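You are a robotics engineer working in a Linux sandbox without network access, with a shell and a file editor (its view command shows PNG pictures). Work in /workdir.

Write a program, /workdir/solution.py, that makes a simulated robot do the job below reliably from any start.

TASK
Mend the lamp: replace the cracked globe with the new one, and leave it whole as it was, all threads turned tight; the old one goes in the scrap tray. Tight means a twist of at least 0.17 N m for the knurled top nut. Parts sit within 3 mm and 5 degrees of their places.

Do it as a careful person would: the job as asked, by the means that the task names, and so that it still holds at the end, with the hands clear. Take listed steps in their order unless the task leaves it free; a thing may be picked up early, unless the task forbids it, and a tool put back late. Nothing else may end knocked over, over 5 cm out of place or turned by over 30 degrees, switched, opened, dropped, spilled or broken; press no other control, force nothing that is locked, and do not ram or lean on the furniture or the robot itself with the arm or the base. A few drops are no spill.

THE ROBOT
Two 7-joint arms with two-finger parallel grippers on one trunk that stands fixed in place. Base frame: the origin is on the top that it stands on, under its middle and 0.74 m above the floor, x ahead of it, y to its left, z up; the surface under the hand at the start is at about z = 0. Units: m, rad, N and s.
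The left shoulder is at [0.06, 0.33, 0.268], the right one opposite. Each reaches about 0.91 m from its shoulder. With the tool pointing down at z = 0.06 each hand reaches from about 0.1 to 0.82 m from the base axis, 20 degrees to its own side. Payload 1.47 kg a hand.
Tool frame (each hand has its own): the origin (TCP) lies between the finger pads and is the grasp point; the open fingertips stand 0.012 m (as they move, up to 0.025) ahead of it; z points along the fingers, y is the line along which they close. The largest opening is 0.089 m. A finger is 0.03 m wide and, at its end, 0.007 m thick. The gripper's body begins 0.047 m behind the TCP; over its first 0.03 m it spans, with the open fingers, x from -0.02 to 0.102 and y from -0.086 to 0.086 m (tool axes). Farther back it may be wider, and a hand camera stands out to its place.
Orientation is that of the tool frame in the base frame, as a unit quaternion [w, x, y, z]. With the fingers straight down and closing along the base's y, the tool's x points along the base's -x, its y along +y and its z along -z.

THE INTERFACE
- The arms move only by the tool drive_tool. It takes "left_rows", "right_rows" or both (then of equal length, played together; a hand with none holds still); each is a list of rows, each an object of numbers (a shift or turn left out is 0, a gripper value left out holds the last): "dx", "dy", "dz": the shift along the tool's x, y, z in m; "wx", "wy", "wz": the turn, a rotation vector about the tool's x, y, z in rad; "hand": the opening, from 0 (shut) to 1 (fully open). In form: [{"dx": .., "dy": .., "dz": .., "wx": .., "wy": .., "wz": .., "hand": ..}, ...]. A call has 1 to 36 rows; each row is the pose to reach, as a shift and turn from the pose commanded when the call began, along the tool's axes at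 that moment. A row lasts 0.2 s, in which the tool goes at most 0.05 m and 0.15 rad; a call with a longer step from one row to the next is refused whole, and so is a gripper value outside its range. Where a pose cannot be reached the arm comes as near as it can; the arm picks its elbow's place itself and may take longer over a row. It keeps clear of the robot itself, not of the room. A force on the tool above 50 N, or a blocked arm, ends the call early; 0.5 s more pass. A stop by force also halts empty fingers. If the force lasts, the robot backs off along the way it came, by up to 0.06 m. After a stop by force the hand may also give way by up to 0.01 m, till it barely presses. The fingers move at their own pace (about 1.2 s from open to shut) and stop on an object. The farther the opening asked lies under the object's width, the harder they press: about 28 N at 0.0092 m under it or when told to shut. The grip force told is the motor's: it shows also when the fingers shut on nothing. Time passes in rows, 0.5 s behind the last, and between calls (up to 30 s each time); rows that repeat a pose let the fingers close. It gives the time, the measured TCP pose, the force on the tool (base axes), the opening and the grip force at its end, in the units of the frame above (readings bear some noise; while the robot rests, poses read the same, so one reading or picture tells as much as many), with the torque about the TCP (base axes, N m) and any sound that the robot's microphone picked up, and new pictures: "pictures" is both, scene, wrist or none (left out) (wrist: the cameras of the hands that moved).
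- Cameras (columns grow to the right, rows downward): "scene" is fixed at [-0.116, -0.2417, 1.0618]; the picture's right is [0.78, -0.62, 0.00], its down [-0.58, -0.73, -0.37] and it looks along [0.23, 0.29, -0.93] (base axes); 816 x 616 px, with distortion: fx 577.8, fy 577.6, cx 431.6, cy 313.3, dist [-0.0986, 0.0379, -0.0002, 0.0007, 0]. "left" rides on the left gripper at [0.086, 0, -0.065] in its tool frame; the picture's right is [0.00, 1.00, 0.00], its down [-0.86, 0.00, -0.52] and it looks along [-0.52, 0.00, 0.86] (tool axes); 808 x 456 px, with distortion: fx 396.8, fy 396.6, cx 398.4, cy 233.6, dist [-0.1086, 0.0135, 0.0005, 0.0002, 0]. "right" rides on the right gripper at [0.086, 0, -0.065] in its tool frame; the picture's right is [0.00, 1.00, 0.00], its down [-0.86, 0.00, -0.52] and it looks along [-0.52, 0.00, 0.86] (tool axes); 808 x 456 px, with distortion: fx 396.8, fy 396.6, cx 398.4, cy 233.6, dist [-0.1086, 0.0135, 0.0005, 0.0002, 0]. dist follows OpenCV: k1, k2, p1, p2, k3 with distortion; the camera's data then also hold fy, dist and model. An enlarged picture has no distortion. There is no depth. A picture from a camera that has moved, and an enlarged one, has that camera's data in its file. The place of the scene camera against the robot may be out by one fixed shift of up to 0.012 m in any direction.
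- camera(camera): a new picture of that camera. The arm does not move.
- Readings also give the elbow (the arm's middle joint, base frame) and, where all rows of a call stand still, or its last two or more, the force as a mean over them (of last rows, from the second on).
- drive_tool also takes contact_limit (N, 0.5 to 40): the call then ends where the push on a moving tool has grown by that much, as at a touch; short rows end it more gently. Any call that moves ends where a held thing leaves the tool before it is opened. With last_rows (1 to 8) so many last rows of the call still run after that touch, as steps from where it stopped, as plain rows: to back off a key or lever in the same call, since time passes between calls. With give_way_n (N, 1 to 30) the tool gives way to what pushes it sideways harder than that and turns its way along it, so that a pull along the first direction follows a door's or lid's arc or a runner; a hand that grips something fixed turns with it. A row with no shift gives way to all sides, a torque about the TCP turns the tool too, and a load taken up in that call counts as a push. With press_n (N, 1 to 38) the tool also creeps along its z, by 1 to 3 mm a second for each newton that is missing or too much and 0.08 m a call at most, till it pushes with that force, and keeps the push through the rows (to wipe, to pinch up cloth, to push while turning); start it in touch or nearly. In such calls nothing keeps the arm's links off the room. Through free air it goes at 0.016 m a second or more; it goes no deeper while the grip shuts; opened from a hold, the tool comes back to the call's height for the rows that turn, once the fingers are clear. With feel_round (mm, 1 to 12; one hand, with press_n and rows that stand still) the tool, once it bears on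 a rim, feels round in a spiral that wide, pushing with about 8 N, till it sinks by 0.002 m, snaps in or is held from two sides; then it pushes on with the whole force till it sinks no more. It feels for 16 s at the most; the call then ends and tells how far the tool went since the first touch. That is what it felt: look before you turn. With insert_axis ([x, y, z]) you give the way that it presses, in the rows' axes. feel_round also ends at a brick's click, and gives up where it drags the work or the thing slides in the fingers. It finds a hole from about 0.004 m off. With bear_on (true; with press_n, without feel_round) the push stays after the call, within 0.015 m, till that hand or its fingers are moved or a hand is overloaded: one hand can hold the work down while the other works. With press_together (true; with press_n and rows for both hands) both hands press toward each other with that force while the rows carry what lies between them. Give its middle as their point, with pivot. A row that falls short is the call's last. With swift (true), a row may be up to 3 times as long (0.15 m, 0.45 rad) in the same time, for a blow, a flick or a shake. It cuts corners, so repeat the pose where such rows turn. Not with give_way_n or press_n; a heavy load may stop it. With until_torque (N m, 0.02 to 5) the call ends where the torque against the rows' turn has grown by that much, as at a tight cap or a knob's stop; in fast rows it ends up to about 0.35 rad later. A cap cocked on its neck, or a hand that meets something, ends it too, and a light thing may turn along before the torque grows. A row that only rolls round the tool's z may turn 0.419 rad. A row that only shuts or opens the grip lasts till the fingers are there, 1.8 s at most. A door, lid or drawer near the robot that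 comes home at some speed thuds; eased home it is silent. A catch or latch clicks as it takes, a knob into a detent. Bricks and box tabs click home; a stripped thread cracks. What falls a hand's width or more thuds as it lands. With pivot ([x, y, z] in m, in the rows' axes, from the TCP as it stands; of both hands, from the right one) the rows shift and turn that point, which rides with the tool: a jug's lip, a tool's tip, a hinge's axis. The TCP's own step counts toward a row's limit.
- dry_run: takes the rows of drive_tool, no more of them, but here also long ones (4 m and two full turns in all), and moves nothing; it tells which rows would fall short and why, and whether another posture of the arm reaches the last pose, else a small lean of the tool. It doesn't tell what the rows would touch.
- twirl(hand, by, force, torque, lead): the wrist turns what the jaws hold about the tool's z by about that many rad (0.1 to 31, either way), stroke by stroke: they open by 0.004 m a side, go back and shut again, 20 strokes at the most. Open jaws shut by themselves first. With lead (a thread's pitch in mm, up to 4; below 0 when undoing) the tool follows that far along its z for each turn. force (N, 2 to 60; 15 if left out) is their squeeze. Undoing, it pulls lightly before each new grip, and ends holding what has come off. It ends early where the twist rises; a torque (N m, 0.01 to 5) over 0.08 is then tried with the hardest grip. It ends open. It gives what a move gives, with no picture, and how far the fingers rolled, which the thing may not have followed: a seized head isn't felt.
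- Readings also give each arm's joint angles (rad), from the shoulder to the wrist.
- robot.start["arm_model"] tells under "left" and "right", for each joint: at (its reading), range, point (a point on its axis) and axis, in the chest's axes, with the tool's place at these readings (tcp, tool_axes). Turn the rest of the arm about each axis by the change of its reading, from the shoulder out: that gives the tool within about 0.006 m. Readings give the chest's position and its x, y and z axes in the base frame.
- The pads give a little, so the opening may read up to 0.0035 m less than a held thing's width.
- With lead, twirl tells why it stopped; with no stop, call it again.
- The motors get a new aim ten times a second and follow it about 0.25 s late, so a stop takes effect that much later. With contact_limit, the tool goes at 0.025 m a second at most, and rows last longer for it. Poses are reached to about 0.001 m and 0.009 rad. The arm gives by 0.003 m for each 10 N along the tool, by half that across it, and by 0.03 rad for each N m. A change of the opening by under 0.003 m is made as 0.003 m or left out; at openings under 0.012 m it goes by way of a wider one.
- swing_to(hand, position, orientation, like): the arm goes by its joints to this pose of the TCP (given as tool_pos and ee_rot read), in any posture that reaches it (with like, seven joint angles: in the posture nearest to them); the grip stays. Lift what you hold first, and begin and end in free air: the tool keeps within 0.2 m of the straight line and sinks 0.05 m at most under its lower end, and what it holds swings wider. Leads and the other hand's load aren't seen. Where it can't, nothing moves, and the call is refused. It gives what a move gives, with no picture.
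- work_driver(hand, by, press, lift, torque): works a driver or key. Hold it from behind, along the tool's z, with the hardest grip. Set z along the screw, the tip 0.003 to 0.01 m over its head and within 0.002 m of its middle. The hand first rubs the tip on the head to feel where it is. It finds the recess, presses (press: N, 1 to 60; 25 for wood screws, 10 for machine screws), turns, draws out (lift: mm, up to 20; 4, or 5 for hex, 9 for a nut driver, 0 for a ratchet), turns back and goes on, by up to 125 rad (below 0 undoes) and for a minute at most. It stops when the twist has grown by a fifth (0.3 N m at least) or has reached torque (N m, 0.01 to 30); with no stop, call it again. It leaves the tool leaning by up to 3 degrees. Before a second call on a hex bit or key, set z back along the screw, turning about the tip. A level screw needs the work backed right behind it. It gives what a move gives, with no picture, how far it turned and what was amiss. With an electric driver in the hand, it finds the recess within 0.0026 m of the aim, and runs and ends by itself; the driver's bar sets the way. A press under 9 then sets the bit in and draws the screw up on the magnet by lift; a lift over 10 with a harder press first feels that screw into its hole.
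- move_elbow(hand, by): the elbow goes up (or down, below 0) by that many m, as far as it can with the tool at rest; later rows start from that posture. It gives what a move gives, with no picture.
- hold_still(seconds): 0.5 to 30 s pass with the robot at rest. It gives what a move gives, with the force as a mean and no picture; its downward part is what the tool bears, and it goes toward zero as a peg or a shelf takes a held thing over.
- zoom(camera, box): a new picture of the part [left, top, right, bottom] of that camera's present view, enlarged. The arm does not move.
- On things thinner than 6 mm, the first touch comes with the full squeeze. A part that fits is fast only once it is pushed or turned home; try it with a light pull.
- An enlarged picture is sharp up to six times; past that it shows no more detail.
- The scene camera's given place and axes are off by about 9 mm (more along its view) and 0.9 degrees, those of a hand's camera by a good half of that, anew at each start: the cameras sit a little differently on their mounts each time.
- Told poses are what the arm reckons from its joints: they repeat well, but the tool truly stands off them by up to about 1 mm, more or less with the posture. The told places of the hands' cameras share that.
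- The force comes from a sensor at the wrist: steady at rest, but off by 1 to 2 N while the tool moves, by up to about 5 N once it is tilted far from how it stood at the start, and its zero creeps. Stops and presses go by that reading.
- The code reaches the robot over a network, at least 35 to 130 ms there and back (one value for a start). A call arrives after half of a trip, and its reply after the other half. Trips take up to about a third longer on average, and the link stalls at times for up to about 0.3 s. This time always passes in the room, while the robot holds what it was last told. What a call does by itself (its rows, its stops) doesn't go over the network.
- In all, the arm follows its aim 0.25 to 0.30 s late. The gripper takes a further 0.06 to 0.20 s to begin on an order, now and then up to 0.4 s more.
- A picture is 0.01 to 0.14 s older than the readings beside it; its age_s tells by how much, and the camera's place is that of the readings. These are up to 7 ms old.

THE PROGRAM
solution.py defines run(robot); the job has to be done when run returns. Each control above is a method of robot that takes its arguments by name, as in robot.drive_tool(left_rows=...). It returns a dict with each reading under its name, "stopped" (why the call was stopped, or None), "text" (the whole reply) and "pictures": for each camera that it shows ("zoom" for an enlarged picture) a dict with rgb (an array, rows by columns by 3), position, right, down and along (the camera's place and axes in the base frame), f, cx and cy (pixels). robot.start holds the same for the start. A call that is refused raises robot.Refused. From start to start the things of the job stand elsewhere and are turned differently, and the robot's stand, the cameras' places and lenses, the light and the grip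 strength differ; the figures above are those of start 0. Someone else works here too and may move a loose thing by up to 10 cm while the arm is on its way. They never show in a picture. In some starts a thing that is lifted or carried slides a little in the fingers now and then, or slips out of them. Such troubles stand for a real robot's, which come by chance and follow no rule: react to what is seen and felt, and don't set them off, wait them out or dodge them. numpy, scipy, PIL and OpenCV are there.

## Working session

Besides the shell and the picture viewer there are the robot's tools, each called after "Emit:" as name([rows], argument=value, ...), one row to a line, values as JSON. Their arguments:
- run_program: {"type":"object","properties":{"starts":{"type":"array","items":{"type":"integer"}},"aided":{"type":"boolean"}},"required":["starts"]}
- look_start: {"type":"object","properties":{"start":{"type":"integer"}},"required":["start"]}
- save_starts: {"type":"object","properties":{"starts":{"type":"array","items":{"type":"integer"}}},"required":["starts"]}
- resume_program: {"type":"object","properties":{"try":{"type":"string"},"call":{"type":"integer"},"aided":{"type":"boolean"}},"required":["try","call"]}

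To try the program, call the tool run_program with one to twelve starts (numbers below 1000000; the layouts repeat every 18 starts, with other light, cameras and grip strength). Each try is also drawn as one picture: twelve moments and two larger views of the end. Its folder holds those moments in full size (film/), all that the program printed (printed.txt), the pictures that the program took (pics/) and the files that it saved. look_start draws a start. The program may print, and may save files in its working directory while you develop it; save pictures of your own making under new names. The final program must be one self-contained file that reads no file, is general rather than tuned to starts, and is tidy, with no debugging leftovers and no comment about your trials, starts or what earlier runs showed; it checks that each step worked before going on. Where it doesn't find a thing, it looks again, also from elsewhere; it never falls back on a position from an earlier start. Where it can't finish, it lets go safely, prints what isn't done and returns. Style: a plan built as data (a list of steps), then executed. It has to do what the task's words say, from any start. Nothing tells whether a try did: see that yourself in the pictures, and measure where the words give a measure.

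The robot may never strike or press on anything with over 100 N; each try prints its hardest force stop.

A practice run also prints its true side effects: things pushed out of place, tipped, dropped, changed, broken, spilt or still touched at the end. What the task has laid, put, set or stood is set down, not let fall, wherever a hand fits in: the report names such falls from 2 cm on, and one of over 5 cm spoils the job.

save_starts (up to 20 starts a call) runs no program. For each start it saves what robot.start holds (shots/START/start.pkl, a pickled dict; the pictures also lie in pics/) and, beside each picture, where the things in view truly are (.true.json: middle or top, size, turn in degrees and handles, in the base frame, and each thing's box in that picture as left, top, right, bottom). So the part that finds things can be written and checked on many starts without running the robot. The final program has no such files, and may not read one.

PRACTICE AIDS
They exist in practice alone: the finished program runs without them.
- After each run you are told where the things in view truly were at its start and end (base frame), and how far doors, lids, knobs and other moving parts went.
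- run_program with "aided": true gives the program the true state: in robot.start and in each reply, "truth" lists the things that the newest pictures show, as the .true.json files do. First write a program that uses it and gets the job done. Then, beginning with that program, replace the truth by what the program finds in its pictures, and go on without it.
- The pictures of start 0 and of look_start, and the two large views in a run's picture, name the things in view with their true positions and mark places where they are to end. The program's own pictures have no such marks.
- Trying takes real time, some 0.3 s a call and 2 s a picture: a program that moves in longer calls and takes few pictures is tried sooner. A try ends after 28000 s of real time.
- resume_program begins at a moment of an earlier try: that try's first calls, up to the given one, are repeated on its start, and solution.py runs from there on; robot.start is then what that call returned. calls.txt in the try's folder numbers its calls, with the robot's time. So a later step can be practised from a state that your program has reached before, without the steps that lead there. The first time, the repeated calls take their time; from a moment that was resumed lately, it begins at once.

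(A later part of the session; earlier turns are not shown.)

```bash
cd /workdir; cat dev/dbg.py dev/sim.py dev/ed.py dev/lib.py dev/log.sh dev/tw.py; ls runs; df -h . ; free -m; nproc
```

```text
# ================================================================ DEV ONLY
import pickle, time, traceback
import builtins, resource
_log = open('log.txt', 'a', buffering=1) if not __name__ == '__main__' else None
def print(*a, **k):
    builtins.print(*a, **k, file=_log)
    if _log and a and str(a[0])[:1] not in ' =': builtins.print(*a, **k)
np.set_printoptions(precision=4, suppress=True, linewidth=200)
_S = {'n': 0, 'truth': {}, 'pic': 0, 't': 0}
def _v(x, k=1e3, p=1): return '[' + ' '.join(f'%.{p}f' % (k * a) for a in np.ravel(x)) + ']'
_short = {'new globe': 'new', 'lamp shade': 'shade', 'vent cowl': 'cowl', 'knurled top nut': 'nut', 'cracked globe': 'old', 'scrap tray': 'tray', 'lamp leaflet': 'leaf', 'lamp tank': 'tank'}
class _Proxy:
    def __init__(s, r): s.r = r; s.start = r.start; s.Refused = r.Refused; s.truth(r.start)
    def truth(s, rep):
        out = ''
        for t in rep.get('truth') or []:
            if 'centre' not in t: continue
            n = _short.get(t['name'], t['name']); new = (t['centre'], t['yaw'], t['tilt']); old = _S['truth'].get(n)
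            if old is None or np.abs(np.subtract(new[0], old[0])).max() > 0.0015 or abs(new[2] - old[2]) > 1 or (n in ('tank', 'tray', 'leaf') and abs(new[1] - old[1]) > 1):
                out += f' <{n} {_v(new[0], p=0)} y{new[1]:.0f} t{new[2]}>'; _S['truth'][n] = new
        return out
    def __getattr__(s, name):
        def f(**kw):
            try: rep = getattr(s.r, name)(**kw)
            except s.r.Refused as e: print('   REFUSED', name, e); raise
            _S['n'] += 1; _S['t'] = rep.get('time', _S['t']); _S['last'] = s.truth(rep)
            if name in ('camera', 'zoom'): print(f"  #{_S['n']} {name} {kw}{_S['last']}")
            return rep
        return f
_call = Arm.call
def _dcall(self, control, **kw):
    aim = self.aim if control != 'swing_to' else (np.array(kw['position']), Rotation.from_quat(np.roll(kw['orientation'], -1)).as_matrix())
    try: return _call(self, control, **kw)
    finally:
        p, R = self.pose; rows = kw.get(self.side + '_rows')
        opt = {k[:7]: v for k, v in kw.items() if k in ('contact_limit', 'press_n', 'until_torque', 'give_way_n')}
        extra = [l for l in self.readings['text'].split('\n') if any(w in l for w in ('sound', 'thud', 'click', 'crack', 'short', 'slid'))]
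        print(f"  #{_S['n']} t{_S['t']:.0f} {self.side[0]} {control[:5] + (' %.1f rolled %s' % (kw['by'], self.readings.get('fingers rolled')) if control == 'twirl' else '') if rows is None else 'rows%d wz%.2f' % (len(rows), rows[-1]['wz'])} {opt or ''} p{_v(p)} e{_v(p - aim[0])} r{_v(Rotation.from_matrix(R @ aim[1].T).as_rotvec(), p=0)} w{self.width * 1e3:.1f}/{float(self.reading('gripper_force')):.0f} F{_v(self.reading('ft_force'), 1)} T{self.reading('ft_torque')[2]:.2f} q{_v(self.posture, 1, 2)}"
              + (f" like{_v(kw['like'], 1, 2)}" if control == 'swing_to' and np.abs(self.posture - kw['like']).max() > 0.05 else '') + (f" STOP {self.readings['stopped'][:150]}" if self.readings['stopped'] else '') + _S.get('last', ''), *extra)
Arm.call = _dcall
_fit = fit
_names = {id(TANK): 'lamp', id(NEW_GLOBE): 'new', id(OLD_GLOBE): 'old', id(SHADE): 'shade', id(COWL): 'cowl', id(NUT): 'nut', id(ROD): 'rod'}
def fit(views, body, slack, others=(), reaches=(8, 5, 2.5, 2, 1.5), mount=None, axes=np.eye(3)):
    out = _fit(views, body, slack, others, reaches, mount, axes)
    print(f"    fit {_names[id(body.solids[0][0])]} v{[getattr(v, 'number', 0) for v in views]} foot{_v(out[0].foot)} d{_v((out[0].middle - body.middle) @ axes)} tilt{_v(out[0].axis[:2], p=0)} found {out[2]:.2f}" + (f' mount{_v(out[1])}' if mount is not None else ''))
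    return out
_search = search
def search(views, bodies, reach):
    out = _search(views, bodies, reach)
    print(f"    search {type(bodies[0]).__name__ if isinstance(bodies[0], Tray) else _names[id(bodies[0].solids[0][0])]} v{[getattr(v, 'number', 0) for v in views]} {reach}:", *[f'{s:.2f}{_v(b.foot[:2], p=0)}' for s, b in out[:3]])
    return out
_look = Workshop.look
def _dlook(self, camera, focus=None, picture=None):
    picture = picture or self.robot.camera(camera=camera)['pictures'][camera]
    view = _look(self, camera, focus, picture); view.number = _S['pic']; _S['pic'] += 1
    pickle.dump(dict(picture=picture, camera=camera, mount=self.mounts.get(camera), clear=np.packbits(view.clear), roomy=np.packbits(view.roomy), stack=list(self.stack), call=_S['n'],
                     things={k: (b.foot, getattr(b, 'yaw', b.axis)) for k, b in self.things.items()}, truth=dict(_S['truth']),
                     arms={a.side: (a.pose, a.width, a.posture, a.load, a.load and (a.held.foot, a.held.axis)) for a in self.arms}), open(f'view_{view.number:03d}.pkl', 'wb'))
    return view
Workshop.look = _dlook
def _trace(cls, name):
    f = getattr(cls, name)
    def g(self, *a, **k):
        print(f' {name}', *[x if isinstance(x, str) else f'{x.arm.side} cost {x.cost:.1f} roll {x.roll}' if isinstance(x, Station) else x.side if isinstance(x, Arm) else '' for x in a])
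        return f(self, *a, **k)
    setattr(cls, name, g)
for _n in ('travel', 'hunt', 'calibrate', 'take', 'set_aside', 'put_in_tray', 'put_on_lamp', 'wrench', 'unscrew', 'recover'): _trace(Job, _n)

import sys, types, os, copy
_mod = sys.modules['lampdev'] = types.ModuleType('lampdev')
for _c in (Job, Arm, Chain, Body, Tray, View, Room): _c.__module__ = 'lampdev'; setattr(_mod, _c.__name__, _c)
_solids = [TANK, GALLERY, ROD, NEW_GLOBE, OLD_GLOBE, SHADE, COWL, NUT]
class _P(pickle.Pickler):
    def persistent_id(s, o):
        if isinstance(o, _Proxy): return 'robot'
        if isinstance(o, Solid): return _solids.index(o)
def _dump(job, k):
    j = copy.copy(job); j.views = []
    for c, v in job.views:
        v = copy.copy(v); v.rgb = v.tones = None; v.colours = {WOOD: (v.colours[WOOD] > .5)}; j.views.append((c, v))
    job.readings.pop('pictures', None)
    _P(open(f'state_{k}_call{_S["n"]}.pkl', 'wb')).dump((j, _S, k))
def _wrap(k, step):
    def g(job, *a):
        if _S.get('step') != k:
            _S['step'] = k; print(f'==== step {k} {PLAN[k - _S.get("skip", 0)][0]} at call {_S["n"]}')
            if k: _dump(job, k)
        return step(job, *a)
    return g
PLAN[:] = [(e[0], _wrap(k, e[1])) + e[2:] for k, e in enumerate(PLAN)]
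_run = run
def run(robot):
    t = time.time(); proxy = _Proxy(robot)
    try:
        if 'arm_model' not in robot.start or robot.start['time'] > 0:
            class U(pickle.Unpickler):
                def persistent_load(s, i): return proxy if i == 'robot' else _solids[i]
            job, S, k = U(open(open('/workdir/dev/resume.txt').read().strip(), 'rb')).load()
            _S.update(S); _S['skip'] = k; _S['step'] = None; del PLAN[:k]
            Job.__new__ = lambda c, *a: job if a else object.__new__(c); Job.__init__ = lambda s, r: None
        _run(proxy)
    except Exception: print(traceback.format_exc())
    print('real', round(time.time() - t), 'cpu', round(time.process_time()), 'sim', _S['t'], 'pics', _S['pic'], 'MB', resource.getrusage(0).ru_maxrss // 1024)
"""Kinematic dry run of the plan: python3 dev/sim.py START... (start pictures only)"""
import copy
exec(open('/workdir/dev/lib.py').read())
np.set_printoptions(precision=2, suppress=True, linewidth=200)
LAY={**{k:'A' for k in (0,3,10,16,17)},**{k:'B' for k in (1,2,4,6,7,8,11,14,15)},5:'C',9:'D',12:'E',13:'F'}
WALL={'A':(0,.63),'C':(0,.63),'B':(225,.33),'D':(180,.12),'E':(180,.44),'F':(180,.29)}
V='-v' in sys.argv
class Fake:
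    class Refused(Exception): pass
    def __init__(s,n,job):
        s.t=0; s.wall=9; s.L=LAY[n%18]; s.gap=9; s.log=[]
        s.ch={a.side:a.chain for a in job.arms}; s.q={a.side:a.posture for a in job.arms}; s.w={k:.089 for k in s.ch}
    def go(s,k,q):
        line=np.linspace(s.q[k],q,12); c,r,l=s.ch[k].bulk(line,finger_balls(.05)); a,d=WALL[s.L]
        w=(d-c[:,l>=2]@[np.cos(np.radians(a)),np.sin(np.radians(a)),0]-r[l>=2]); s.wall=min(s.wall,w.min())
        if V and w.min()<.02: i,j=np.unravel_index(w.argmin(),w.shape); print('       WALL',w.min().round(3),'at',i,'link',l[l>=2][j],c[i,l>=2][j],line[i])
        o='left' if k=='right' else 'right'; c2,r2,_=s.ch[o].bulk(s.q[o][None],finger_balls(.05)); s.gap=min(s.gap,ball_gap(c[:,l>=2],r[l>=2],c2[0],r2).min())
        s.t+=abs(q-s.q[k]).max()*1.3+.6; s.q[k]=q
    def rep(s):
        out={'stopped':None,'fingers rolled':40.}
        for k in s.ch:
            p,a=s.ch[k].pose(s.q[k][None]); out.update({k+'_tool_pos':p[0],k+'_ee_rot':np.roll(Rotation.from_matrix(a[0]).as_quat(),1),k+'_joint angles':s.q[k],k+'_grip_width':s.w[k]})
        return out
    def swing_to(s,hand,position,orientation,like):
        s.go(hand,np.array(like)); s.log.append(hand[0])
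        if V: print('     swing',hand,np.array(position),np.array(like))
        return s.rep()
    def drive_tool(s,left_rows=None,right_rows=None,**o):
        k='left' if left_rows else 'right'; p,a=s.ch[k].pose(s.q[k][None]); q=s.q[k][None]
        for row in left_rows or right_rows:
            m=np.array([row[x] for x in ROW_KEYS]); q,ok=s.ch[k].solve(q,p+a[0]@m[:3],a@turned(m[3:]),rounds=8)
        s.go(k,q[0]); s.w[k]=max(row['hand']*.089,.04); return s.rep()
    def twirl(s,hand,**o):
        r=s.rep(); r['stopped']='come off'; r[hand+'_gripper_force']=28; return r
_look=Workshop.look
Workshop.look=lambda s,c,focus=None,picture=None: _look(s,c,focus,picture) if picture else None
def _sight(s,arm,name,view=None): s.mounts.setdefault(arm.side,None)
Job.sight=_sight; Job.see_load=lambda *a:None; Job.set_scene_camera=lambda s:None; Job.shut_on=lambda s,a,n:a.set_jaws(0.); Job.comes_free=lambda s,a,w=0:w>0
Job.part_on_lamp=lambda s,v,n,k: part_at(n,s.things['lamp'].foot+PARTS[n].seat*UP)
Job.lower_load=lambda s,a,f,e:(s.bring_load(a,f),0.)[1]
Job.wrench=lambda s,a,st,e:(s.rise(a),[0.25 if st>0 else 0])[1]
for n in ('check_spot','watch'): setattr(Job,n,lambda *a,**k:None)
fit=lambda v,b,*a,**k:(b,None,1.)
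_travel=Job.travel
def travel(s,st):
    r=s.robot; r.log.append(f'|{st.cost:.0f}')
    if V: print('   travel',st.arm.side,st.cost,st.arm.load)
    _travel(s,st)
Job.travel=travel
_so=Job.stand_on
def so(s,arm,foot,above): s.robot.log.append(f'@{arm.load[-4:]}({foot[0]*100:.0f},{foot[1]*100:.0f})'); _so(s,arm,foot,above)
Job.stand_on=so

import resource
for N in [int(a) for a in sys.argv[1:] if a!='-v']:
    job=state(sorted(glob.glob(f'/workdir/runs/02[23]_start{N}/state_1_call*.pkl'))[-1])
    r=Fake(N,job); t=time.process_time(); print(f'--- {N} {r.L}')
    job.robot=r
    for a in job.arms: a.robot=r
    job.views=[]
    Job.__new__=lambda c,*a: job if a else object.__new__(c); Job.__init__=lambda s,r:None
    for k,v in dict(globals().get('FRESH',{})).items(): setattr(job,k,copy.deepcopy(v))
    if PLAN[0][1] is Job.survey: del PLAN[0]
    run(r)
    print(f'  sim {r.t:.0f} cpu {time.process_time()-t:.0f} MB {resource.getrusage(0).ru_maxrss//1024} wall {r.wall:.3f} arms {r.gap:.3f}',''.join(r.log),flush=True)
def sub(f,a,b,n=1):
    f='/workdir/src/'+[x for x in __import__('os').listdir('/workdir/src') if x.startswith(f)][0]
    s=open(f).read(); assert s.count(a)>=1,(f,a); open(f,'w').write(s.replace(a,b,n))
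def between(f,a,b,new):
    f='/workdir/src/'+[x for x in __import__('os').listdir('/workdir/src') if x.startswith(f)][0]
    s=open(f).read(); i=s.index(a); j=s.index(b,i) if b else len(s); open(f,'w').write(s[:i]+new+s[j:])
import sys,glob,json,os
exec(open('/workdir/final.py').read()); exec(open('/workdir/dev/dbg.py').read().split("_call = Arm.call")[0])
import types
_mod = sys.modules['lampdev'] = types.ModuleType('lampdev')
for _c in (Job, Arm, Chain, Body, Tray, View, Room): _c.__module__ = 'lampdev'; setattr(_mod, _c.__name__, _c)
_solids = [TANK, GALLERY, ROD, NEW_GLOBE, OLD_GLOBE, SHADE, COWL, NUT]
def state(f):
    class U(pickle.Unpickler):
        def persistent_load(s, i): return None if i == 'robot' else _solids[i]
    return U(open(glob.glob(f)[0],'rb')).load()[0]
def view(run,n,mount='saved'):
    d=pickle.load(open(glob.glob(f'/workdir/runs/{run}*/view_{n:03d}.pkl')[0],'rb')); v=View(d['picture'],d['mount'] if isinstance(mount,str) else mount)
    for k in ('clear','roomy'): setattr(v,k,np.unpackbits(d[k])[:v.clear.size].reshape(v.clear.shape))
    v.d=d; v.number=n
    if d['camera']!='scene':
        v.pose,v.width,v.q,v.load,h=d['arms'][d['camera']]
        v.held=v.load and part_at(v.load,v.pose[0]+v.pose[1]@h[0],v.pose[1]@h[1])
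    if 'lamp' in d['things']: v.lamp=lamp_with(d['stack'],d['things']['lamp'][0])
    return v
def draw(v,bodies=(),others=(),S=1,box=None):
    im=cv2.resize(np.clip(v.tones**2-4,0,255).astype(np.uint8)[:,:,::-1],None,fx=S,fy=S,interpolation=cv2.INTER_CUBIC)
    cv2.drawContours(im,cv2.findContours(cv2.resize(v.clear,None,fx=S,fy=S,interpolation=0),cv2.RETR_LIST,1)[0],-1,(255,128,0),1)
    for b in bodies:
        p,n,o,w=edge_offsets(v,b,[x for x in others if x is not b],1.5)
        for u,oo,ww in zip(v.pixels(p),o,w):
            cv2.circle(im,tuple(np.round(((u+.5)*S-.5)*8).astype(int)),8,(0,255,0) if abs(oo)<0.7 and ww>.3 else (0,0,255),-1,shift=3)
    im=im if box is None else im[box[1]*S:box[3]*S,box[0]*S:box[2]*S].copy()
    cv2.putText(im,str(v.number),(5,20),0,.7,(255,255,255),2); return im
def sheet(ims,cols,out='/workdir/dev/m.png'):
    H=max(i.shape[0] for i in ims); W=max(i.shape[1] for i in ims); S=np.zeros(((len(ims)+cols-1)//cols*H,cols*W,3),np.uint8)
    for k,i in enumerate(ims): S[k//cols*H:k//cols*H+i.shape[0],k%cols*W:k%cols*W+i.shape[1]]=i
    cv2.imwrite(out,S)
def topview(job,S=5):
    room=job.room; h=((room.clutter<0)*GRID[...,2]).max(2)
    im=np.zeros(h.shape+(3,),np.uint8); im[room.bare>0]=(40,90,130); im[h>0]=np.stack([h[h>0]*600+60]*3,-1); im[abs(room.trust-.02)<.008]=(0,200,200)
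    im=cv2.resize(im,None,fx=S,fy=S,interpolation=0)
    P=lambda p: tuple(int(x) for x in ((np.array(p)[:2]-GRID[0,0,0,:2])/CELL*S+S/2)[::-1])
    for b in job.things.values(): cv2.circle(im,P(b.foot),int(b.radius/CELL*S),(0,255,0),1)
    for b in ([.06,.33],[.06,-.33],[0,0]): cv2.circle(im,P(b),int(.057/CELL*S),(255,0,0),1)
    return im[15*S:110*S,20*S:140*S]
#!/bin/sh
sed 's/ q\[[^]]*\]//; s/stopped in row \([0-9]*\) ([a-z]* hand): the /row\1 /; s/on the tool changed by as much as was asked[^<]*//; s/ grew by the amount[^<]*//; s/ r\[[-0-9 ]\{5,9\}\]//' /workdir/runs/$1*/log.txt | cut -c1-${2:-200}
import sys,re,glob
for f in sorted(sum([glob.glob(f'/workdir/runs/{a}*/log.txt') for a in sys.argv[1:]],[])):
    print(f.split('/')[-2]); row=None
    for l in open(f):
        if l.startswith(' wrench'): row=[]
        elif row is not None:
            m=re.search(r'wz(-?[\d.]+) .*p\[\S+ \S+ (\S+)\].* w([\d.]+)/(\d+) F\[\S+ \S+ (\S+)\] T(\S+)',l)
            if m and 'rows1' in l:
                t=re.search(r'<tank [^>]* (y\S+)',l)
                if abs(float(m[1]))>0 or not row: row.append((m[2],m[3],m[6],t[1] if t else ''))
            else:
                print('  T',' '.join(f'{float(r[2])*100:.0f}{"/"+r[3] if r[3] else ""}' for r in row)); print('    w',row[0][1],'->',row[-1][1],' z',row[0][0],'->',row[-1][0]); row=None
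015_start0
015_start2
016_start2
017_start2
018_start2
019_start2
020_start12
020_start3
021_start3
022_start0
022_start1
022_start12
022_start13
022_start2
022_start23
022_start3
022_start30
022_start31
022_start4
022_start5
022_start9
023_start10
023_start11
023_start13
023_start14
023_start15
023_start16
023_start17
023_start27
023_start31
023_start6
023_start7
023_start8
024_start36
024_start37
024_start41
024_start45
024_start48
024_start49
025_start45
Filesystem      Size  Used Avail Use% Mounted on
/dev/vda        252G  4.0G   78G   5% /
               total        used        free      shared  buff/cache   available
Mem:            3984         349        3566          13         292        3635
Swap:              0           0           0
2
```

```bash
cd /workdir; grep -h REFUSED runs/024*/log.txt | cut -c1-330 | sort | uniq -c | sort -rn | head; grep -h "twirl" runs/024*/log.txt | sed 's/ q\[/\n      q[/' | cut -c1-330 | head -70
```

```text
     29    REFUSED swing_to it found no way there; nothing moved
  #40 t124 l twirl -25.0 rolled -16.406  p[129.9 -49.9 243.2] e[-0.3 0.3 2.4] r[-12 -10 -2441] w37.6/0 F[-0.5 -0.2 -0.1] T-0.01
      q[0.12 -0.68 1.03 2.26 0.61 1.32 3.00] <nut [130 -50 226] y156 t0>
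  #41 t198 l twirl -25.0 rolled -15.708  p[129.5 -49.5 244.7] e[-0.4 0.4 1.5] r[-3 -14 -6] w37.6/0 F[-0.4 0.0 0.1] T0.00
      q[0.13 -0.70 1.03 2.27 0.61 1.32 3.00] <nut [130 -50 229] y-36 t0>
  #42 t242 l twirl -25.0 rolled -9.425  p[130.1 -50.1 250.7] e[0.6 -0.6 6.0] r[11 -4 -5] w23.2/28 F[-0.5 -0.1 -0.7] T0.01
      q[0.00 -0.82 1.07 2.23 0.70 1.42 2.91] STOP it has come off its thread and is still held <nut [131 -50 234] y144 t2>
  #36 t124 r twirl -25.0 rolled -15.882  p[438.8 -197.4 244.0] e[0.8 -0.1 3.2] r[5 -13 -2972] w38.0/0 F[0.1 -0.4 0.0] T0.01
      q[0.50 -0.24 -0.14 2.24 -0.05 1.14 -2.71] <nut [438 -198 226] y-1 t0>
  #37 t199 r twirl -25.0 rolled -15.708  p[438.8 -197.6 246.3] e[0.0 -0.2 2.3] r[16 -6 8] w38.0/0 F[0.1 -0.1 0.1] T0.00
      q[0.47 -0.25 -0.13 2.25 -0.03 1.13 -2.73] <nut [438 -198 229] y180 t0>
  #38 t285 r twirl -25.0 rolled -10.856  p[437.8 -196.4 248.3] e[-1.0 1.2 2.0] r[43 21 -2758] w38.0/0 F[0.3 -0.1 0.2] T0.00
      q[0.17 -0.26 0.16 2.26 0.05 1.12 -0.04] <tank [437 -197 112] y-175 t0>
  #165 t593 r twirl 31.0 rolled 19.722  p[438.7 -195.4 243.3] e[-0.4 -1.9 -4.2] r[9 4 2254] w38.0/0 F[-0.4 0.6 0.3] T0.01
      q[-0.98 -0.62 1.10 2.20 0.57 1.31 3.06] <shade [438 -196 179] y-134 t0> <cowl [439 -196 207] y83 t0> <nut [439 -196 226] y-55 t0> <tank [439 -196 112] y-180 t0>
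  #166 t665 r twirl 31.0 rolled 14.818  p[437.3 -194.1 241.1] e[-1.4 1.3 -2.2] r[14 2 1378] w37.6/0 F[-0.5 0.1 0.2] T0.01
      q[-0.53 -0.33 0.79 2.23 0.26 1.17 1.95] STOP the twist at the wrist rose to the torque asked for <new [437 -196 134] y122 t0> <shade [436 -196 179] y-146 t0> <cowl [437 -196 207] y70 t0> <nut [437 -195 223] y142 t0> <tank [437 -195 112] y168 t0>
  #39 t134 l twirl -25.0 rolled -16.406  p[130.7 -149.6 243.6] e[0.4 -1.1 2.8] r[-11 14 -2453] w37.6/0 F[-0.1 0.1 -0.2] T0.00
      q[0.87 0.06 0.56 1.94 -0.02 1.17 2.57] <nut [130 -150 226] y165 t0>
  #40 t208 l twirl -25.0 rolled -15.708  p[130.8 -149.0 245.3] e[0.1 0.6 1.7] r[-13 1 -6] w36.8/0 F[0.3 -0.2 0.3] T0.00
      q[0.81 0.04 0.62 1.95 -0.01 1.15 2.55] <nut [130 -149 229] y-9 t0>
  #41 t239 l twirl -25.0 rolled -6.283  p[130.1 -148.5 250.6] e[-0.7 0.5 5.3] r[-4 -9 0] w23.2/28 F[0.2 0.1 -0.3] T0.00
      q[0.80 0.03 0.64 1.95 -0.01 1.16 2.55] STOP it has come off its thread and is still held <nut [129 -149 235] y-4 t1>
  #171 t541 l twirl 31.0 rolled 19.024  p[133.6 -148.0 243.8] e[0.9 0.2 -3.7] r[14 10 2960] w37.1/0 F[0.0 0.2 0.5] T0.00
      q[0.71 0.04 0.72 1.96 -0.02 1.15 -2.73] <nut [133 -149 226] y152 t0>
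  #172 t603 l twirl 31.0 rolled 15.708  p[132.8 -148.0 240.6] e[-0.8 0.0 -3.2] r[8 2 -9] w36.5/0 F[-0.4 0.6 0.5] T-0.01
      q[0.67 0.06 0.76 1.96 -0.03 1.15 -2.74] <nut [132 -149 224] y-37 t0>
  #173 t625 l twirl 31.0 rolled 0.716  p[133.1 -148.1 240.9] e[0.3 -0.1 0.3] r[48 2 3138] w36.0/0 F[0.0 -0.2 0.5] T-0.01
      q[0.75 0.05 0.67 1.96 -0.01 1.14 0.39] STOP the twist at the wrist rose to the torque asked for
  #38 t116 l twirl -25.0 rolled -16.057  p[420.2 299.8 243.9] e[0.5 0.3 3.1] r[-13 -10 -2792] w35.6/0 F[-0.2 0.2 -0.3] T0.00
      q[-0.34 -0.40 0.37 2.36 0.16 1.17 2.73] <nut [420 300 226] y-43 t0>
  #39 t188 l twirl -25.0 rolled -15.708  p[420.3 299.5 246.6] e[0.1 -0.3 2.7] r[8 -14 -6] w35.6/0 F[-0.1 -0.3 -0.2] T-0.01
      q[-0.38 -0.42 0.41 2.36 0.18 1.17 2.71] <nut [420 300 229] y137 t0>
  #40 t219 l twirl -25.0 rolled -6.981  p[420.0 299.8 252.2] e[-0.3 0.3 5.6] r[3 5 708] w23.2/28 F[-0.5 -0.3 -0.9] T-0.01
      q[-1.15 -0.79 0.96 2.31 0.63 1.40 3.00] STOP it has come off its thread and is still held <nut [420 300 234] y177 t0> <leaf [223 24 133] y95 t0>
  #167 t529 l twirl 31.0 rolled 19.722  p[416.1 300.0 245.5] e[-2.2 -0.5 -2.0] r[2 5 2247] w37.6/0 F[-0.3 0.0 -0.6] T-0.02
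      q[1.38 -0.87 -0.99 2.32 -0.70 1.44 -3.06] <new [415 300 134] y-25 t0> <shade [414 299 179] y81 t0> <cowl [414 299 207] y-77 t0> <nut [414 300 226] y-150 t0> <tank [414 300 112] y82 t0>
  #168 t591 l twirl 31.0 rolled 15.708  p[412.3 301.3 243.1] e[-3.8 1.3 -2.4] r[3 -3 -20] w35.6/0 F[-0.7 0.3 -0.3] T-0.02
      q[1.39 -0.90 -0.99 2.33 -0.72 1.46 -3.06] <new [411 301 134] y-36 t0> <shade [411 301 179] y70 t0> <cowl [410 301 207] y-88 t0> <nut [411 302 224] y30 t0> <tank [411 302 112] y71 t0>
  #169 t611 l twirl 31.0 rolled 0.192  p[411.8 300.9 242.9] e[-0.5 -0.4 -0.2] r[-2 4 2898] w35.6/0 F[-0.2 -0.1 -0.3] T-0.02
      q[0.69 -0.48 -0.53 2.39 -0.25 1.18 -0.59] STOP the twist at the wrist rose to the torque asked for
  #46 t140 r twirl -25.0 rolled -16.406  p[70.0 150.0 243.9] e[0.7 0.6 3.1] r[9 7 -2446] w38.2/0 F[-0.2 0.0 0.0] T-0.01
      q[0.74 0.03 0.82 1.98 -0.03 1.14 -2.73] <nut [70 150 226] y-17 t0>
  #47 t216 r twirl -25.0 rolled -15.813  p[69.8 150.2 246.5] e[-0.2 0.2 2.6] r[2 8 68] w37.4/0 F[0.0 0.0 -0.1] T-0.01
      q[0.75 0.02 0.81 1.97 -0.02 1.15 -2.81] <nut [70 150 229] y171 t0>
  #48 t261 r twirl -25.0 rolled -9.25  p[69.5 149.5 253.3] e[-0.3 -0.7 6.8] r[-11 8 -173] w24.5/28 F[0.2 0.0 -0.7] T-0.02
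      q[0.75 0.02 0.80 1.95 -0.01 1.18 -2.64] STOP it has come off its thread and is still held <nut [70 150 235] y-18 t1>
  #183 t583 r twirl 31.0 rolled 19.199  p[69.9 150.8 245.8] e[1.0 1.2 -1.7] r[9 6 2784] w38.2/0 F[-0.2 0.1 -0.1] T-0.01
      q[0.86 0.04 0.70 1.96 -0.02 1.16 2.73] <new [70 151 134] y177 t0> <nut [70 151 226] y108 t0>
  #184 t646 r twirl 31.0 rolled 15.533  p[69.4 149.8 243.4] e[-0.5 -1.0 -2.4] r[9 -12 169] w38.2/0 F[-0.2 0.4 0.1] T-0.02
      q[0.82 0.03 0.74 1.98 -0.03 1.14 2.57] <nut [70 150 224] y-63 t0>
  #185 t667 r twirl 31.0 rolled 0.017  p[69.6 149.6 242.9] e[0.2 -0.2 -0.5] r[-12 -14 2993] w38.2/0 F[-0.2 0.1 -0.1] T-0.02
      q[0.77 0.03 0.79 1.98 -0.02 1.14 -0.42] STOP the twist at the wrist rose to the torque asked for
  #39 t131 l twirl -25.0 rolled -16.232  p[220.5 -300.2 243.2] e[0.1 -0.5 2.4] r[-18 -7 -2623] w37.2/0 F[-0.2 0.0 0.1] T0.00
      q[1.37 0.67 -0.10 1.06 0.07 1.41 2.81] <nut [220 -300 226] y-31 t0>
  #40 t194 l twirl -25.0 rolled -12.566  p[219.0 -302.3 244.9] e[-1.5 -2.1 1.7] r[-2 -7 -3] w36.3/0 F[-0.2 -0.4 0.3] T0.00
      q[1.37 0.67 -0.08 1.04 0.06 1.42 2.82] <shade [219 -302 179] y93 t0> <cowl [219 -302 207] y93 t0> <nut [219 -302 228] y-25 t0> <old [219 -302 134] y93 t0> <tank [219 -302 112] y93 t0>
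  #41 t265 l twirl -25.0 rolled -10.856  p[220.9 -303.7 247.7] e[1.9 -1.4 2.8] r[-14 -32 -2772] w35.7/0 F[-0.1 -0.3 0.3] T0.00
      q[1.11 0.70 0.36 1.02 -0.23 1.44 0.17] <shade [221 -304 179] y130 t0> <cowl [221 -304 207] y130 t0> <nut [221 -304 230] y-127 t0> <old [221 -304 134] y130 t0> <tank [220 -304 112] y133 t0>
```

```bash
cd /workdir; python3 dev/tw.py 024 025; cat dev/exp3.py; ls runs/025_start45; tail -5 runs/024_start45/log.txt | cut -c1-300
```

```text
024_start36
  T -2 -25 -17 -8 -12 -1 -26 -25 -17 -10 -6
    w 24.8 -> 23.2  z 241.8 -> 239.3
024_start37
  T -2 -25 -20 -15 -9 -3 -1
    w 24.4 -> 24.4  z 241.8 -> 241.6
  T 0 9 9 10 5 10 7 2 4 4 14 16 16 17 19 18 18 17 22
    w 24.8 -> 23.2  z 241.2 -> 239.2
024_start41
  T -4 -23 -20 -15 -8 -2 -2
    w 23.2 -> 23.2  z 242.0 -> 242.0
  T -1 8 9 9 9 13 16 15 20 15 13 8 4 1 -8 4 13 19
    w 24.8 -> 23.2  z 241.6 -> 238.5
024_start45
  T 1 -5 1 -15 -24 -20 -14 -8 -3
    w 24.8 -> 23.2  z 241.8 -> 239.3
  T -1 7 6 8 9 9 10 9 9 4 2 -7 8 11 12 13 14 17 20 19 17 17 20
    w 24.8 -> 23.2  z 241.5 -> 238.9
024_start48
  T 1 3 -6 -24 -21 -17 -11 -3 -3
    w 24.5 -> 23.0  z 241.3 -> 239.9
  T -5 5 6 9 8 11 12 12 16 17 14 15 25
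    w 23.8 -> 23.0  z 242.5 -> 241.5
024_start49
  T 2 -13 -24 -21 -14 -9 -3
    w 24.0 -> 23.1  z 241.7 -> 240.7
025_start45
def _truth(job):
    T={t['name']:t for t in job.readings.get('truth') or []}
    return ' '.join(f"{k[-4:]} y{T[k]['yaw']} z{T[k]['centre'][2]} t{T[k]['tilt']}" for k in ('knurled top nut','vent cowl','lamp shade','lamp tank') if k in T)
def exp(job):
    arm = job.reach_nut(1)
    print('  ', [t for t in job.readings['truth'] if 'nut' in t['name']])
    def go(step, n, stop, push):
        force, torque = arm.reading('ft_force'), arm.reading('ft_torque')[2]
        job.shut_on(arm, 'top nut')
        for share in (0, 0.3, 0.6, 0.9, 1, 1): arm.bear(force + share * push * UP)
        for k in range(n):
            arm.bear(force + push * UP, step)
            T = arm.reading('ft_torque')[2] - torque
            print(f' X {k} T{T:.3f} w{arm.width*1e3:.1f} z{arm.pose[0][2]*1e3:.1f} roll{np.degrees(np.arctan2(arm.pose[1][1,0],arm.pose[1][0,0])):.1f}', _truth(job))
            if stop(k, T): break
        for share in (0.4, 0, 0): arm.bear(force + share * push * UP)
        arm.set_jaws(0.045); arm.aim = arm.pose; arm.rise_to(0.2415); print(' X released', _truth(job))
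    go(0.06, 32, lambda k, T: T > 0.27, 11)
    go(-0.03, 26, lambda k, T: k > 8 and T > -0.04, 11)
    go(0.06, 22, lambda k, T: T > 0.27, 11)
    go(-0.03, 8, lambda k, T: False, 11)
PLAN[11:] = [('exp', exp)]
calls.txt
film
film.png
log.txt
pics
printed.txt
solution.py
view_036.pkl
view_037.pkl
  #210 camera {'camera': 'left'}
    fit lamp v[38] foot[409.9 300.8 -0.0] d[-0.2 -0.3 -0.0] tilt[-0 0] found 0.79
    fit lamp v[38] foot[409.9 300.8 -0.0] d[-0.0 0.0 -0.0] tilt[-0 0] found 0.80
The lamp is mended.
real 870 cpu 59 sim 647.3 pics 39 MB 410
```

```bash
cd /workdir; grep " X " runs/025_start45/log.txt | cut -c1-140; grep -n "twirl" -B8 -A6 runs/024_start37/log.txt | sed -n 1,30p | cut -c1-220
```

```text
 X 0 T0.100 w24.8 z241.2 roll11.9  nut y12.0 z0.223 t0 cowl y-88.0 z0.207 t0 hade y70.0 z0.179 t0 tank y71.0 z0.112 t0
 X 1 T0.090 w24.8 z241.1 roll8.6  nut y9.0 z0.223 t0 cowl y-88.0 z0.207 t0 hade y70.0 z0.179 t0 tank y71.0 z0.112 t0
 X 2 T0.100 w24.8 z241.1 roll5.2  nut y6.0 z0.223 t0 cowl y-88.0 z0.207 t0 hade y70.0 z0.179 t0 tank y71.0 z0.112 t0
 X 3 T0.110 w24.8 z241.1 roll2.1  nut y3.0 z0.223 t0 cowl y-88.0 z0.207 t0 hade y70.0 z0.178 t0 tank y71.0 z0.112 t0
 X 4 T0.110 w24.8 z241.0 roll-1.6  nut y-1.0 z0.223 t0 cowl y-88.0 z0.207 t0 hade y70.0 z0.178 t0 tank y71.0 z0.112 t0
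 X 5 T0.100 w24.8 z241.0 roll-5.0  nut y-4.0 z0.223 t0 cowl y-88.0 z0.207 t0 hade y70.0 z0.178 t0 tank y71.0 z0.112 t0
 X 6 T0.140 w24.8 z241.0 roll-8.1  nut y-7.0 z0.223 t0 cowl y-88.0 z0.207 t0 hade y70.0 z0.178 t0 tank y71.0 z0.112 t0
 X 7 T0.100 w24.8 z240.4 roll-12.1  nut y-7.0 z0.223 t0 cowl y-88.0 z0.207 t0 hade y70.0 z0.178 t0 tank y71.0 z0.112 t0
 X 8 T0.070 w24.8 z239.9 roll-15.3  nut y-7.0 z0.223 t0 cowl y-88.0 z0.207 t0 hade y70.0 z0.178 t0 tank y71.0 z0.112 t0
 X 9 T0.060 w24.4 z239.7 roll-18.8  nut y-8.0 z0.223 t0 cowl y-88.0 z0.207 t0 hade y70.0 z0.178 t0 tank y71.0 z0.112 t0
 X 10 T0.000 w24.0 z239.2 roll-22.1  nut y-8.0 z0.223 t0 cowl y-88.0 z0.207 t0 hade y70.0 z0.178 t0 tank y71.0 z0.112 t0
 X 11 T-0.010 w23.6 z238.9 roll-25.9  nut y-8.0 z0.223 t0 cowl y-88.0 z0.207 t0 hade y70.0 z0.178 t0 tank y71.0 z0.112 t0
 X 12 T0.140 w23.2 z238.8 roll-29.1  nut y-8.0 z0.223 t0 cowl y-88.0 z0.207 t0 hade y70.0 z0.178 t0 tank y71.0 z0.112 t0
 X 13 T0.130 w23.2 z238.8 roll-32.2  nut y-11.0 z0.223 t0 cowl y-88.0 z0.207 t0 hade y70.0 z0.178 t0 tank y71.0 z0.112 t0
 X 14 T0.140 w23.2 z238.8 roll-35.7  nut y-15.0 z0.223 t0 cowl y-88.0 z0.207 t0 hade y70.0 z0.178 t0 tank y71.0 z0.112 t0
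 X 15 T0.160 w23.2 z238.8 roll-39.2  nut y-18.0 z0.223 t0 cowl y-88.0 z0.207 t0 hade y70.0 z0.178 t0 tank y71.0 z0.112 t0
 X 16 T0.200 w23.2 z238.8 roll-42.7  nut y-21.0 z0.223 t0 cowl y-88.0 z0.207 t0 hade y70.0 z0.178 t0 tank y71.0 z0.112 t0
 X 17 T0.200 w23.2 z238.8 roll-46.2  nut y-25.0 z0.223 t0 cowl y-88.0 z0.207 t0 hade y70.0 z0.178 t0 tank y71.0 z0.112 t0
 X 18 T0.180 w23.2 z238.8 roll-49.5  nut y-28.0 z0.223 t0 cowl y-88.0 z0.207 t0 hade y70.0 z0.178 t0 tank y71.0 z0.112 t0
 X 19 T0.190 w23.2 z238.8 roll-53.0  nut y-31.0 z0.223 t0 cowl y-89.0 z0.207 t0 hade y69.0 z0.178 t0 tank y70.0 z0.112 t0
 X 20 T0.200 w23.2 z238.8 roll-56.3  nut y-34.0 z0.223 t0 cowl y-89.0 z0.207 t0 hade y69.0 z0.178 t0 tank y70.0 z0.112 t0
 X 21 T0.230 w23.2 z238.7 roll-59.7  nut y-37.0 z0.223 t0 cowl y-89.0 z0.207 t0 hade y69.0 z0.178 t0 tank y70.0 z0.112 t0
 X 22 T0.230 w23.2 z238.7 roll-63.3  nut y-41.0 z0.223 t0 cowl y-89.0 z0.207 t0 hade y69.0 z0.178 t0 tank y70.0 z0.112 t0
 X 23 T0.230 w23.2 z238.7 roll-66.7  nut y-44.0 z0.223 t0 cowl y-89.0 z0.207 t0 hade y69.0 z0.178 t0 tank y70.0 z0.112 t0
 X 24 T0.270 w23.2 z238.7 roll-70.1  nut y-47.0 z0.223 t0 cowl y-90.0 z0.207 t0 hade y68.0 z0.178 t0 tank y69.0 z0.112 t0
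 X 25 T0.260 w23.2 z238.7 roll-73.6  nut y-51.0 z0.223 t0 cowl y-90.0 z0.207 t0 hade y68.0 z0.178 t0 tank y69.0 z0.112 t0
 X 26 T0.270 w23.2 z238.8 roll-76.9  nut y-54.0 z0.223 t0 cowl y-90.0 z0.207 t0 hade y68.0 z0.178 t0 tank y69.0 z0.112 t0
 X 27 T0.250 w23.2 z238.8 roll-80.2  nut y-58.0 z0.223 t0 cowl y-90.0 z0.207 t0 hade y68.0 z0.178 t0 tank y69.0 z0.112 t0
 X 28 T0.280 w23.2 z238.8 roll-83.8  nut y-61.0 z0.223 t0 cowl y-90.0 z0.207 t0 hade y68.0 z0.178 t0 tank y69.0 z0.112 t0
 X released  nut y-62.0 z0.223 t0 cowl y-90.0 z0.207 t0 hade y68.0 z0.178 t0 tank y69.0 z0.112 t0
 X 0 T-0.290 w23.2 z241.8 roll-83.4  nut y-62.0 z0.223 t0 cowl y-90.0 z0.207 t0 hade y68.0 z0.178 t0 tank y69.0 z0.112 t0
 X 1 T-0.310 w23.2 z241.6 roll-81.8  nut y-61.0 z0.223 t0 cowl y-90.0 z0.207 t0 hade y68.0 z0.178 t0 tank y69.0 z0.112 t0
 X 2 T-0.380 w23.6 z241.5 roll-80.2  nut y-60.0 z0.223 t0 cowl y-89.0 z0.207 t0 hade y69.0 z0.178 t0 tank y70.0 z0.112 t0
 X 3 T-0.310 w23.6 z241.3 roll-78.1  nut y-59.0 z0.223 t0 cowl y-88.0 z0.207 t0 hade y71.0 z0.178 t0 tank y71.0 z0.112 t0
 X 4 T-0.320 w23.6 z241.3 roll-76.6  nut y-57.0 z0.223 t0 cowl y-87.0 z0.207 t0 hade y72.0 z0.178 t0 tank y73.0 z0.112 t0
 X 5 T-0.320 w23.6 z241.1 roll-74.5  nut y-56.0 z0.223 t0 cowl y-85.0 z0.207 t0 hade y73.0 z0.178 t0 tank y74.0 z0.112 t0
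 X 6 T-0.350 w23.6 z241.1 roll-73.3  nut y-55.0 z0.223 t0 cowl y-84.0 z0.207 t0 hade y74.0 z0.178 t0 tank y75.0 z0.112 t0
 X 7 T-0.280 w23.6 z240.9 roll-71.2  nut y-54.0 z0.223 t0 cowl y-83.0 z0.207 t0 hade y75.0 z0.178 t0 tank y76.0 z0.112 t0
 X 8 T-0.330 w24.0 z240.7 roll-69.7  nut y-54.0 z0.223 t0 cowl y-83.0 z0.207 t0 hade y75.0 z0.178 t0 tank y76.0 z0.112 t0
 X 9 T-0.360 w24.0 z240.5 roll-68.0  nut y-53.0 z0.223 t0 cowl y-83.0 z0.207 t0 hade y75.0 z0.178 t0 tank y76.0 z0.112 t0
 X 10 T-0.340 w24.4 z240.1 roll-66.2  nut y-53.0 z0.223 t0 cowl y-83.0 z0.207 t0 hade y75.0 z0.178 t0 tank y76.0 z0.112 t0
 X 11 T-0.310 w24.4 z239.9 roll-64.4  nut y-53.0 z0.223 t0 cowl y-83.0 z0.207 t0 hade y76.0 z0.178 t0 tank y77.0 z0.112 t0
 X 12 T-0.270 w24.4 z239.7 roll-62.9  nut y-53.0 z0.223 t0 cowl y-83.0 z0.207 t0 hade y76.0 z0.178 t0 tank y77.0 z0.112 t0
 X 13 T-0.260 w24.8 z239.7 roll-61.0  nut y-53.0 z0.223 t0 cowl y-83.0 z0.207 t0 hade y76.0 z0.178 t0 tank y77.0 z0.112 t0
 X 14 T-0.230 w24.8 z239.4 roll-59.3  nut y-53.0 z0.223 t0 cowl y-83.0 z0.207 t0 hade y76.0 z0.178 t0 tank y77.0 z0.112 t0
 X 15 T-0.170 w24.8 z239.1 roll-57.4  nut y-53.0 z0.223 t0 cowl y-83.0 z0.207 t0 hade y76.0 z0.178 t0 tank y77.0 z0.112 t0
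 X 16 T-0.160 w24.8 z239.0 roll-55.5  nut y-51.0 z0.223 t0 cowl y-83.0 z0.207 t0 hade y76.0 z0.178 t0 tank y77.0 z0.112 t0
 X 17 T-0.160 w24.8 z239.0 roll-54.2  nut y-50.0 z0.223 t0 cowl y-83.0 z0.207 t0 hade y76.0 z0.178 t0 tank y77.0 z0.112 t0
 X 18 T-0.180 w24.8 z239.0 roll-52.4  nut y-48.0 z0.223 t0 cowl y-83.0 z0.207 t0 hade y76.0 z0.178 t0 tank y77.0 z0.112 t0
 X 19 T-0.170 w24.8 z239.0 roll-50.6  nut y-47.0 z0.223 t0 cowl y-83.0 z0.207 t0 hade y76.0 z0.178 t0 tank y77.0 z0.112 t0
 X 20 T-0.170 w24.8 z239.0 roll-48.8  nut y-45.0 z0.223 t0 cowl y-83.0 z0.207 t0 hade y76.0 z0.178 t0 tank y77.0 z0.112 t0
 X 21 T-0.170 w24.8 z239.0 roll-47.2  nut y-44.0 z0.223 t0 cowl y-82.0 z0.207 t0 hade y76.0 z0.178 t0 tank y77.0 z0.112 t0
 X 22 T-0.160 w24.8 z239.0 roll-45.5  nut y-42.0 z0.223 t0 cowl y-82.0 z0.207 t0 hade y76.0 z0.178 t0 tank y77.0 z0.112 t0
 X 23 T-0.170 w24.8 z239.0 roll-43.7  nut y-41.0 z0.223 t0 cowl y-82.0 z0.207 t0 hade y76.0 z0.178 t0 tank y77.0 z0.112 t0
 X 24 T-0.160 w24.8 z239.0 roll-41.6  nut y-38.0 z0.223 t0 cowl y-82.0 z0.207 t0 hade y76.0 z0.178 t0 tank y77.0 z0.112 t0
 X 25 T-0.160 w24.8 z239.0 roll-40.1  nut y-37.0 z0.223 t0 cowl y-82.0 z0.207 t0 hade y76.0 z0.178 t0 tank y77.0 z0.112 t0
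 X released  nut y-37.0 z0.223 t0 cowl y-82.0 z0.207 t0 hade y76.0 z0.178 t0 tank y77.0 z0.112 t0
 X 0 T0.130 w24.8 z241.2 roll-42.6  nut y-37.0 z0.223 t0 cowl y-82.0 z0.207 t0 hade y76.0 z0.178 t0 tank y77.0 z0.112 t0
 X 1 T0.080 w24.8 z240.7 roll-46.2  nut y-37.0 z0.223 t0 cowl y-82.0 z0.207 t0 hade y76.0 z0.178 t0 tank y77.0 z0.112 t0
 X 2 T0.020 w24.4 z240.2 roll-49.7  nut y-37.0 z0.223 t0 cowl y-82.0 z0.207 t0 hade y76.0 z0.178 t0 tank y77.0 z0.112 t0
 X 3 T-0.010 w24.0 z239.7 roll-53.2  nut y-37.0 z0.223 t0 cowl y-82.0 z0.207 t0 hade y76.0 z0.178 t0 tank y77.0 z0.112 t0
 X 4 T-0.070 w23.6 z239.0 roll-57.1  nut y-37.0 z0.223 t0 cowl y-82.0 z0.207 t0 hade y76.0 z0.178 t0 tank y77.0 z0.112 t0
 X 5 T0.180 w23.2 z238.9 roll-59.7  nut y-38.0 z0.223 t0 cowl y-82.0 z0.207 t0 hade y76.0 z0.178 t0 tank y77.0 z0.112 t0
 X 6 T0.190 w23.2 z238.9 roll-63.2  nut y-41.0 z0.223 t0 cowl y-82.0 z0.207 t0 hade y76.0 z0.178 t0 tank y77.0 z0.112 t0
 X 7 T0.200 w23.2 z238.9 roll-66.6  nut y-44.0 z0.223 t0 cowl y-82.0 z0.207 t0 hade y76.0 z0.178 t0 tank y77.0 z0.112 t0
 X 8 T0.210 w23.2 z238.9 roll-69.9  nut y-48.0 z0.223 t0 cowl y-83.0 z0.207 t0 hade y76.0 z0.178 t0 tank y77.0 z0.112 t0
 X 9 T0.310 w23.2 z238.8 roll-73.5  nut y-51.0 z0.223 t0 cowl y-83.0 z0.207 t0 hade y76.0 z0.178 t0 tank y77.0 z0.112 t0
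 X released  nut y-51.0 z0.223 t0 cowl y-83.0 z0.207 t0 hade y76.0 z0.178 t0 tank y76.0 z0.112 t0
 X 0 T-0.240 w23.2 z241.7 roll-73.0  nut y-51.0 z0.223 t0 cowl y-83.0 z0.207 t0 hade y76.0 z0.178 t0 tank y76.0 z0.112 t0
 X 1 T-0.350 w23.2 z241.6 roll-71.8  nut y-51.0 z0.223 t0 cowl y-83.0 z0.207 t0 hade y76.0 z0.178 t0 tank y77.0 z0.112 t0
 X 2 T-0.260 w23.6 z241.5 roll-69.7  nut y-50.0 z0.223 t0 cowl y-82.0 z0.207 t0 hade y77.0 z0.178 t0 tank y78.0 z0.112 t0
 X 3 T-0.370 w23.6 z241.3 roll-68.1  nut y-50.0 z0.223 t0 cowl y-82.0 z0.207 t0 hade y77.0 z0.178 t0 tank y78.0 z0.112 t0
 X 4 T-0.200 w23.6 z241.2 roll-65.9  nut y-48.0 z0.223 t0 cowl y-80.0 z0.207 t0 hade y78.0 z0.178 t0 tank y79.0 z0.112 t0
 X 5 T-0.360 w23.6 z241.1 roll-64.6  nut y-47.0 z0.223 t0 cowl y-79.0 z0.207 t0 hade y79.0 z0.178 t0 tank y80.0 z0.112 t0
 X 6 T-0.350 w23.6 z241.0 roll-62.8  nut y-45.0 z0.223 t0 cowl y-77.0 z0.207 t0 hade y81.0 z0.178 t0 tank y82.0 z0.112 t0
 X 7 T-0.350 w24.0 z240.8 roll-61.3  nut y-45.0 z0.223 t0 cowl y-77.0 z0.207 t0 hade y81.0 z0.178 t0 tank y82.0 z0.112 t0
 X released  nut y-44.0 z0.223 t0 cowl y-77.0 z0.207 t0 hade y81.0 z0.178 t0 tank y82.0 z0.112 t0
55-  #31 t53 r swing  p[437.7 -197.1 340.1] e[-0.4 0.2 0.1] r[2 -2 1] w45.6/0 F[0.0 -0.2 0.0] T0.00 q[0.29 -0.27 0.04 2.00 0.01 1.41 0.55]
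56-  #32 camera {'camera': 'right'}
57-    fit lamp v[9] foot[438.3 -197.0 0.0] d[0.2 0.3 0.0] tilt[-0 -0] found 0.88
58-  #33 t54 r rows2 wz0.00  p[438.5 -196.9 272.4] e[0.2 0.1 -0.6] r[0 0 1] w45.6/0 F[0.0 0.0 0.1] T-0.01 q[0.29 -0.26 0.04 2.18 0.01 1.22 0.55]
59-  #34 camera {'camera': 'right'}
60-    fit lamp v[10] foot[438.0 -197.3 0.0] d[-0.2 -0.3 0.0] tilt[-0 -0] found 0.93
61-  #35 t56 r rows7 wz0.00 {'contact': 5} p[438.0 -197.1 240.8] e[-0.0 0.2 0.0] r[2 -2 1] w45.6/0 F[-0.1 -0.1 0.0] T0.00 q[0.29 -0.24 0.04 2.25 0.01 1.12 0.55]
62- unscrew right
63:  #36 t124 r twirl -25.0 rolled -15.882  p[438.8 -197.4 244.0] e[0.8 -0.1 3.2] r[5 -13 -2972] w38.0/0 F[0.1 -0.4 0.0] T0.01 q[0.50 -0.24 -0.14 2.24 -0.05 1.14 -2.71] <nut [438 -198 226] y-1 t0>
64:  #37 t199 r twirl -25.0 rolled -15.708  p[438.8 -197.6 246.3] e[0.0 -0.2 2.3] r[16 -6 8] w38.0/0 F[0.1 -0.1 0.1] T0.00 q[0.47 -0.25 -0.13 2.25 -0.03 1.13 -2.73] <nut [438 -198 229] y180 t0>
65:  #38 t285 r twirl -25.0 rolled -10.856  p[437.8 -196.4 248.3] e[-1.0 1.2 2.0] r[43 21 -2758] w38.0/0 F[0.3 -0.1 0.2] T0.00 q[0.17 -0.26 0.16 2.26 0.05 1.12 -0.04] <tank [437 -197 112] y-175 t0>
66-  #39 t286 r rows1 wz0.00  p[437.9 -196.4 248.3] e[0.1 0.0 0.0] r[0 0 0] w24.8/28 F[0.2 -0.1 0.1] T0.00 q[0.17 -0.26 0.16 2.26 0.05 1.12 -0.04]
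67-  #40 t289 r rows10 wz0.00 {'contact': np.float64(7.05)} p[437.7 -196.3 261.1] e[-0.1 0.1 0.8] r[0 0 0] w24.8/28 F[0.2 0.0 -0.5] T0.00 q[0.17 -0.27 0.15 2.23 0.05 1.16 -0.04] <nut [437 -197 242] y56 t0>
68-  #41 t290 r rows2 wz0.00  p[437.5 -197.0 339.4] e[-0.3 -0.6 -0.6] r[-0 2 0] w24.8/28 F[0.3 -0.3 -0.7] T0.01 q[0.16 -0.29 0.15 2.02 0.04 1.39 -0.04] <nut [437 -197 321] y56 t0>
69- set_aside 
70- travel right cost 10.6 roll 0.0
71-  #42 t305 r swing  p[545.0 -120.2 339.7] e[0.0 -0.2 -0.3] r[2 -2 0] w24.8/28 F[0.0 0.0 -0.5] T0.00 q[0.56 0.18 -0.18 1.51 0.03 1.46 0.46] <nut [544 -120 321] y33 t1>
--
264- travel right cost 3.6 roll 3.2
265-  #160 t521 r swing  p[437.5 -196.1 339.8] e[0.4 -0.3 -0.2] r[1 -2 5] w45.2/0 F[-0.3 0.6 0.2] T0.00 q[0.05 -0.28 0.25 2.00 0.07 1.41 -0.55]
266-  #161 camera {'camera': 'right'}
267-    fit lamp v[34] foot[438.7 -193.6 -0.0] d[1.6 2.2 -0.0] tilt[0 0] found 0.65
268-  #162 t522 r rows2 wz0.00  p[438.3 -193.3 279.3] e[-0.4 0.3 -0.4] r[-2 -1 2] w45.2/0 F[-0.4 0.5 0.4] T0.01 q[0.06 -0.26 0.26 2.16 0.07 1.24 -0.55]
269-  #163 camera {'camera': 'right'}
270-    fit lamp v[35] foot[439.1 -193.5 -0.0] d[0.4 0.1 -0.0] tilt[-0 0] found 0.57
271-  #164 t525 r rows7 wz0.00 {'contact': 5} p[439.1 -193.7 246.7] e[-0.0 -0.2 -0.8] r[-2 -1 2] w45.2/0 F[-0.3 0.4 0.3] T0.02 q[0.07 -0.24 0.26 2.23 0.07 1.14 -0.55]
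272:  #165 t593 r twirl 31.0 rolled 19.722  p[438.7 -195.4 243.3] e[-0.4 -1.9 -4.2] r[9 4 2254] w38.0/0 F[-0.4 0.6 0.3] T0.01 q[-0.98 -0.62 1.10 2.20 0.57 1.31 3.06] <shade [438 -196 179] y-134 t0> <cowl [439 -196 207] y
273:  #166 t665 r twirl 31.0 rolled 14.818  p[437.3 -194.1 241.1] e[-1.4 1.3 -2.2] r[14 2 1378] w37.6/0 F[-0.5 0.1 0.2] T0.01 q[-0.53 -0.33 0.79 2.23 0.26 1.17 1.95] STOP the twist at the wrist rose to the torque asked f
274-  #167 t666 r rows3 wz0.00  p[437.0 -194.5 340.0] e[-0.3 -0.4 0.0] r[0 0 0] w37.6/0 F[-0.5 0.1 -0.1] T0.00 q[-0.52 -0.36 0.72 1.98 0.24 1.45 1.95]
275-==== step 11 turn the top nut tight at call 167
```

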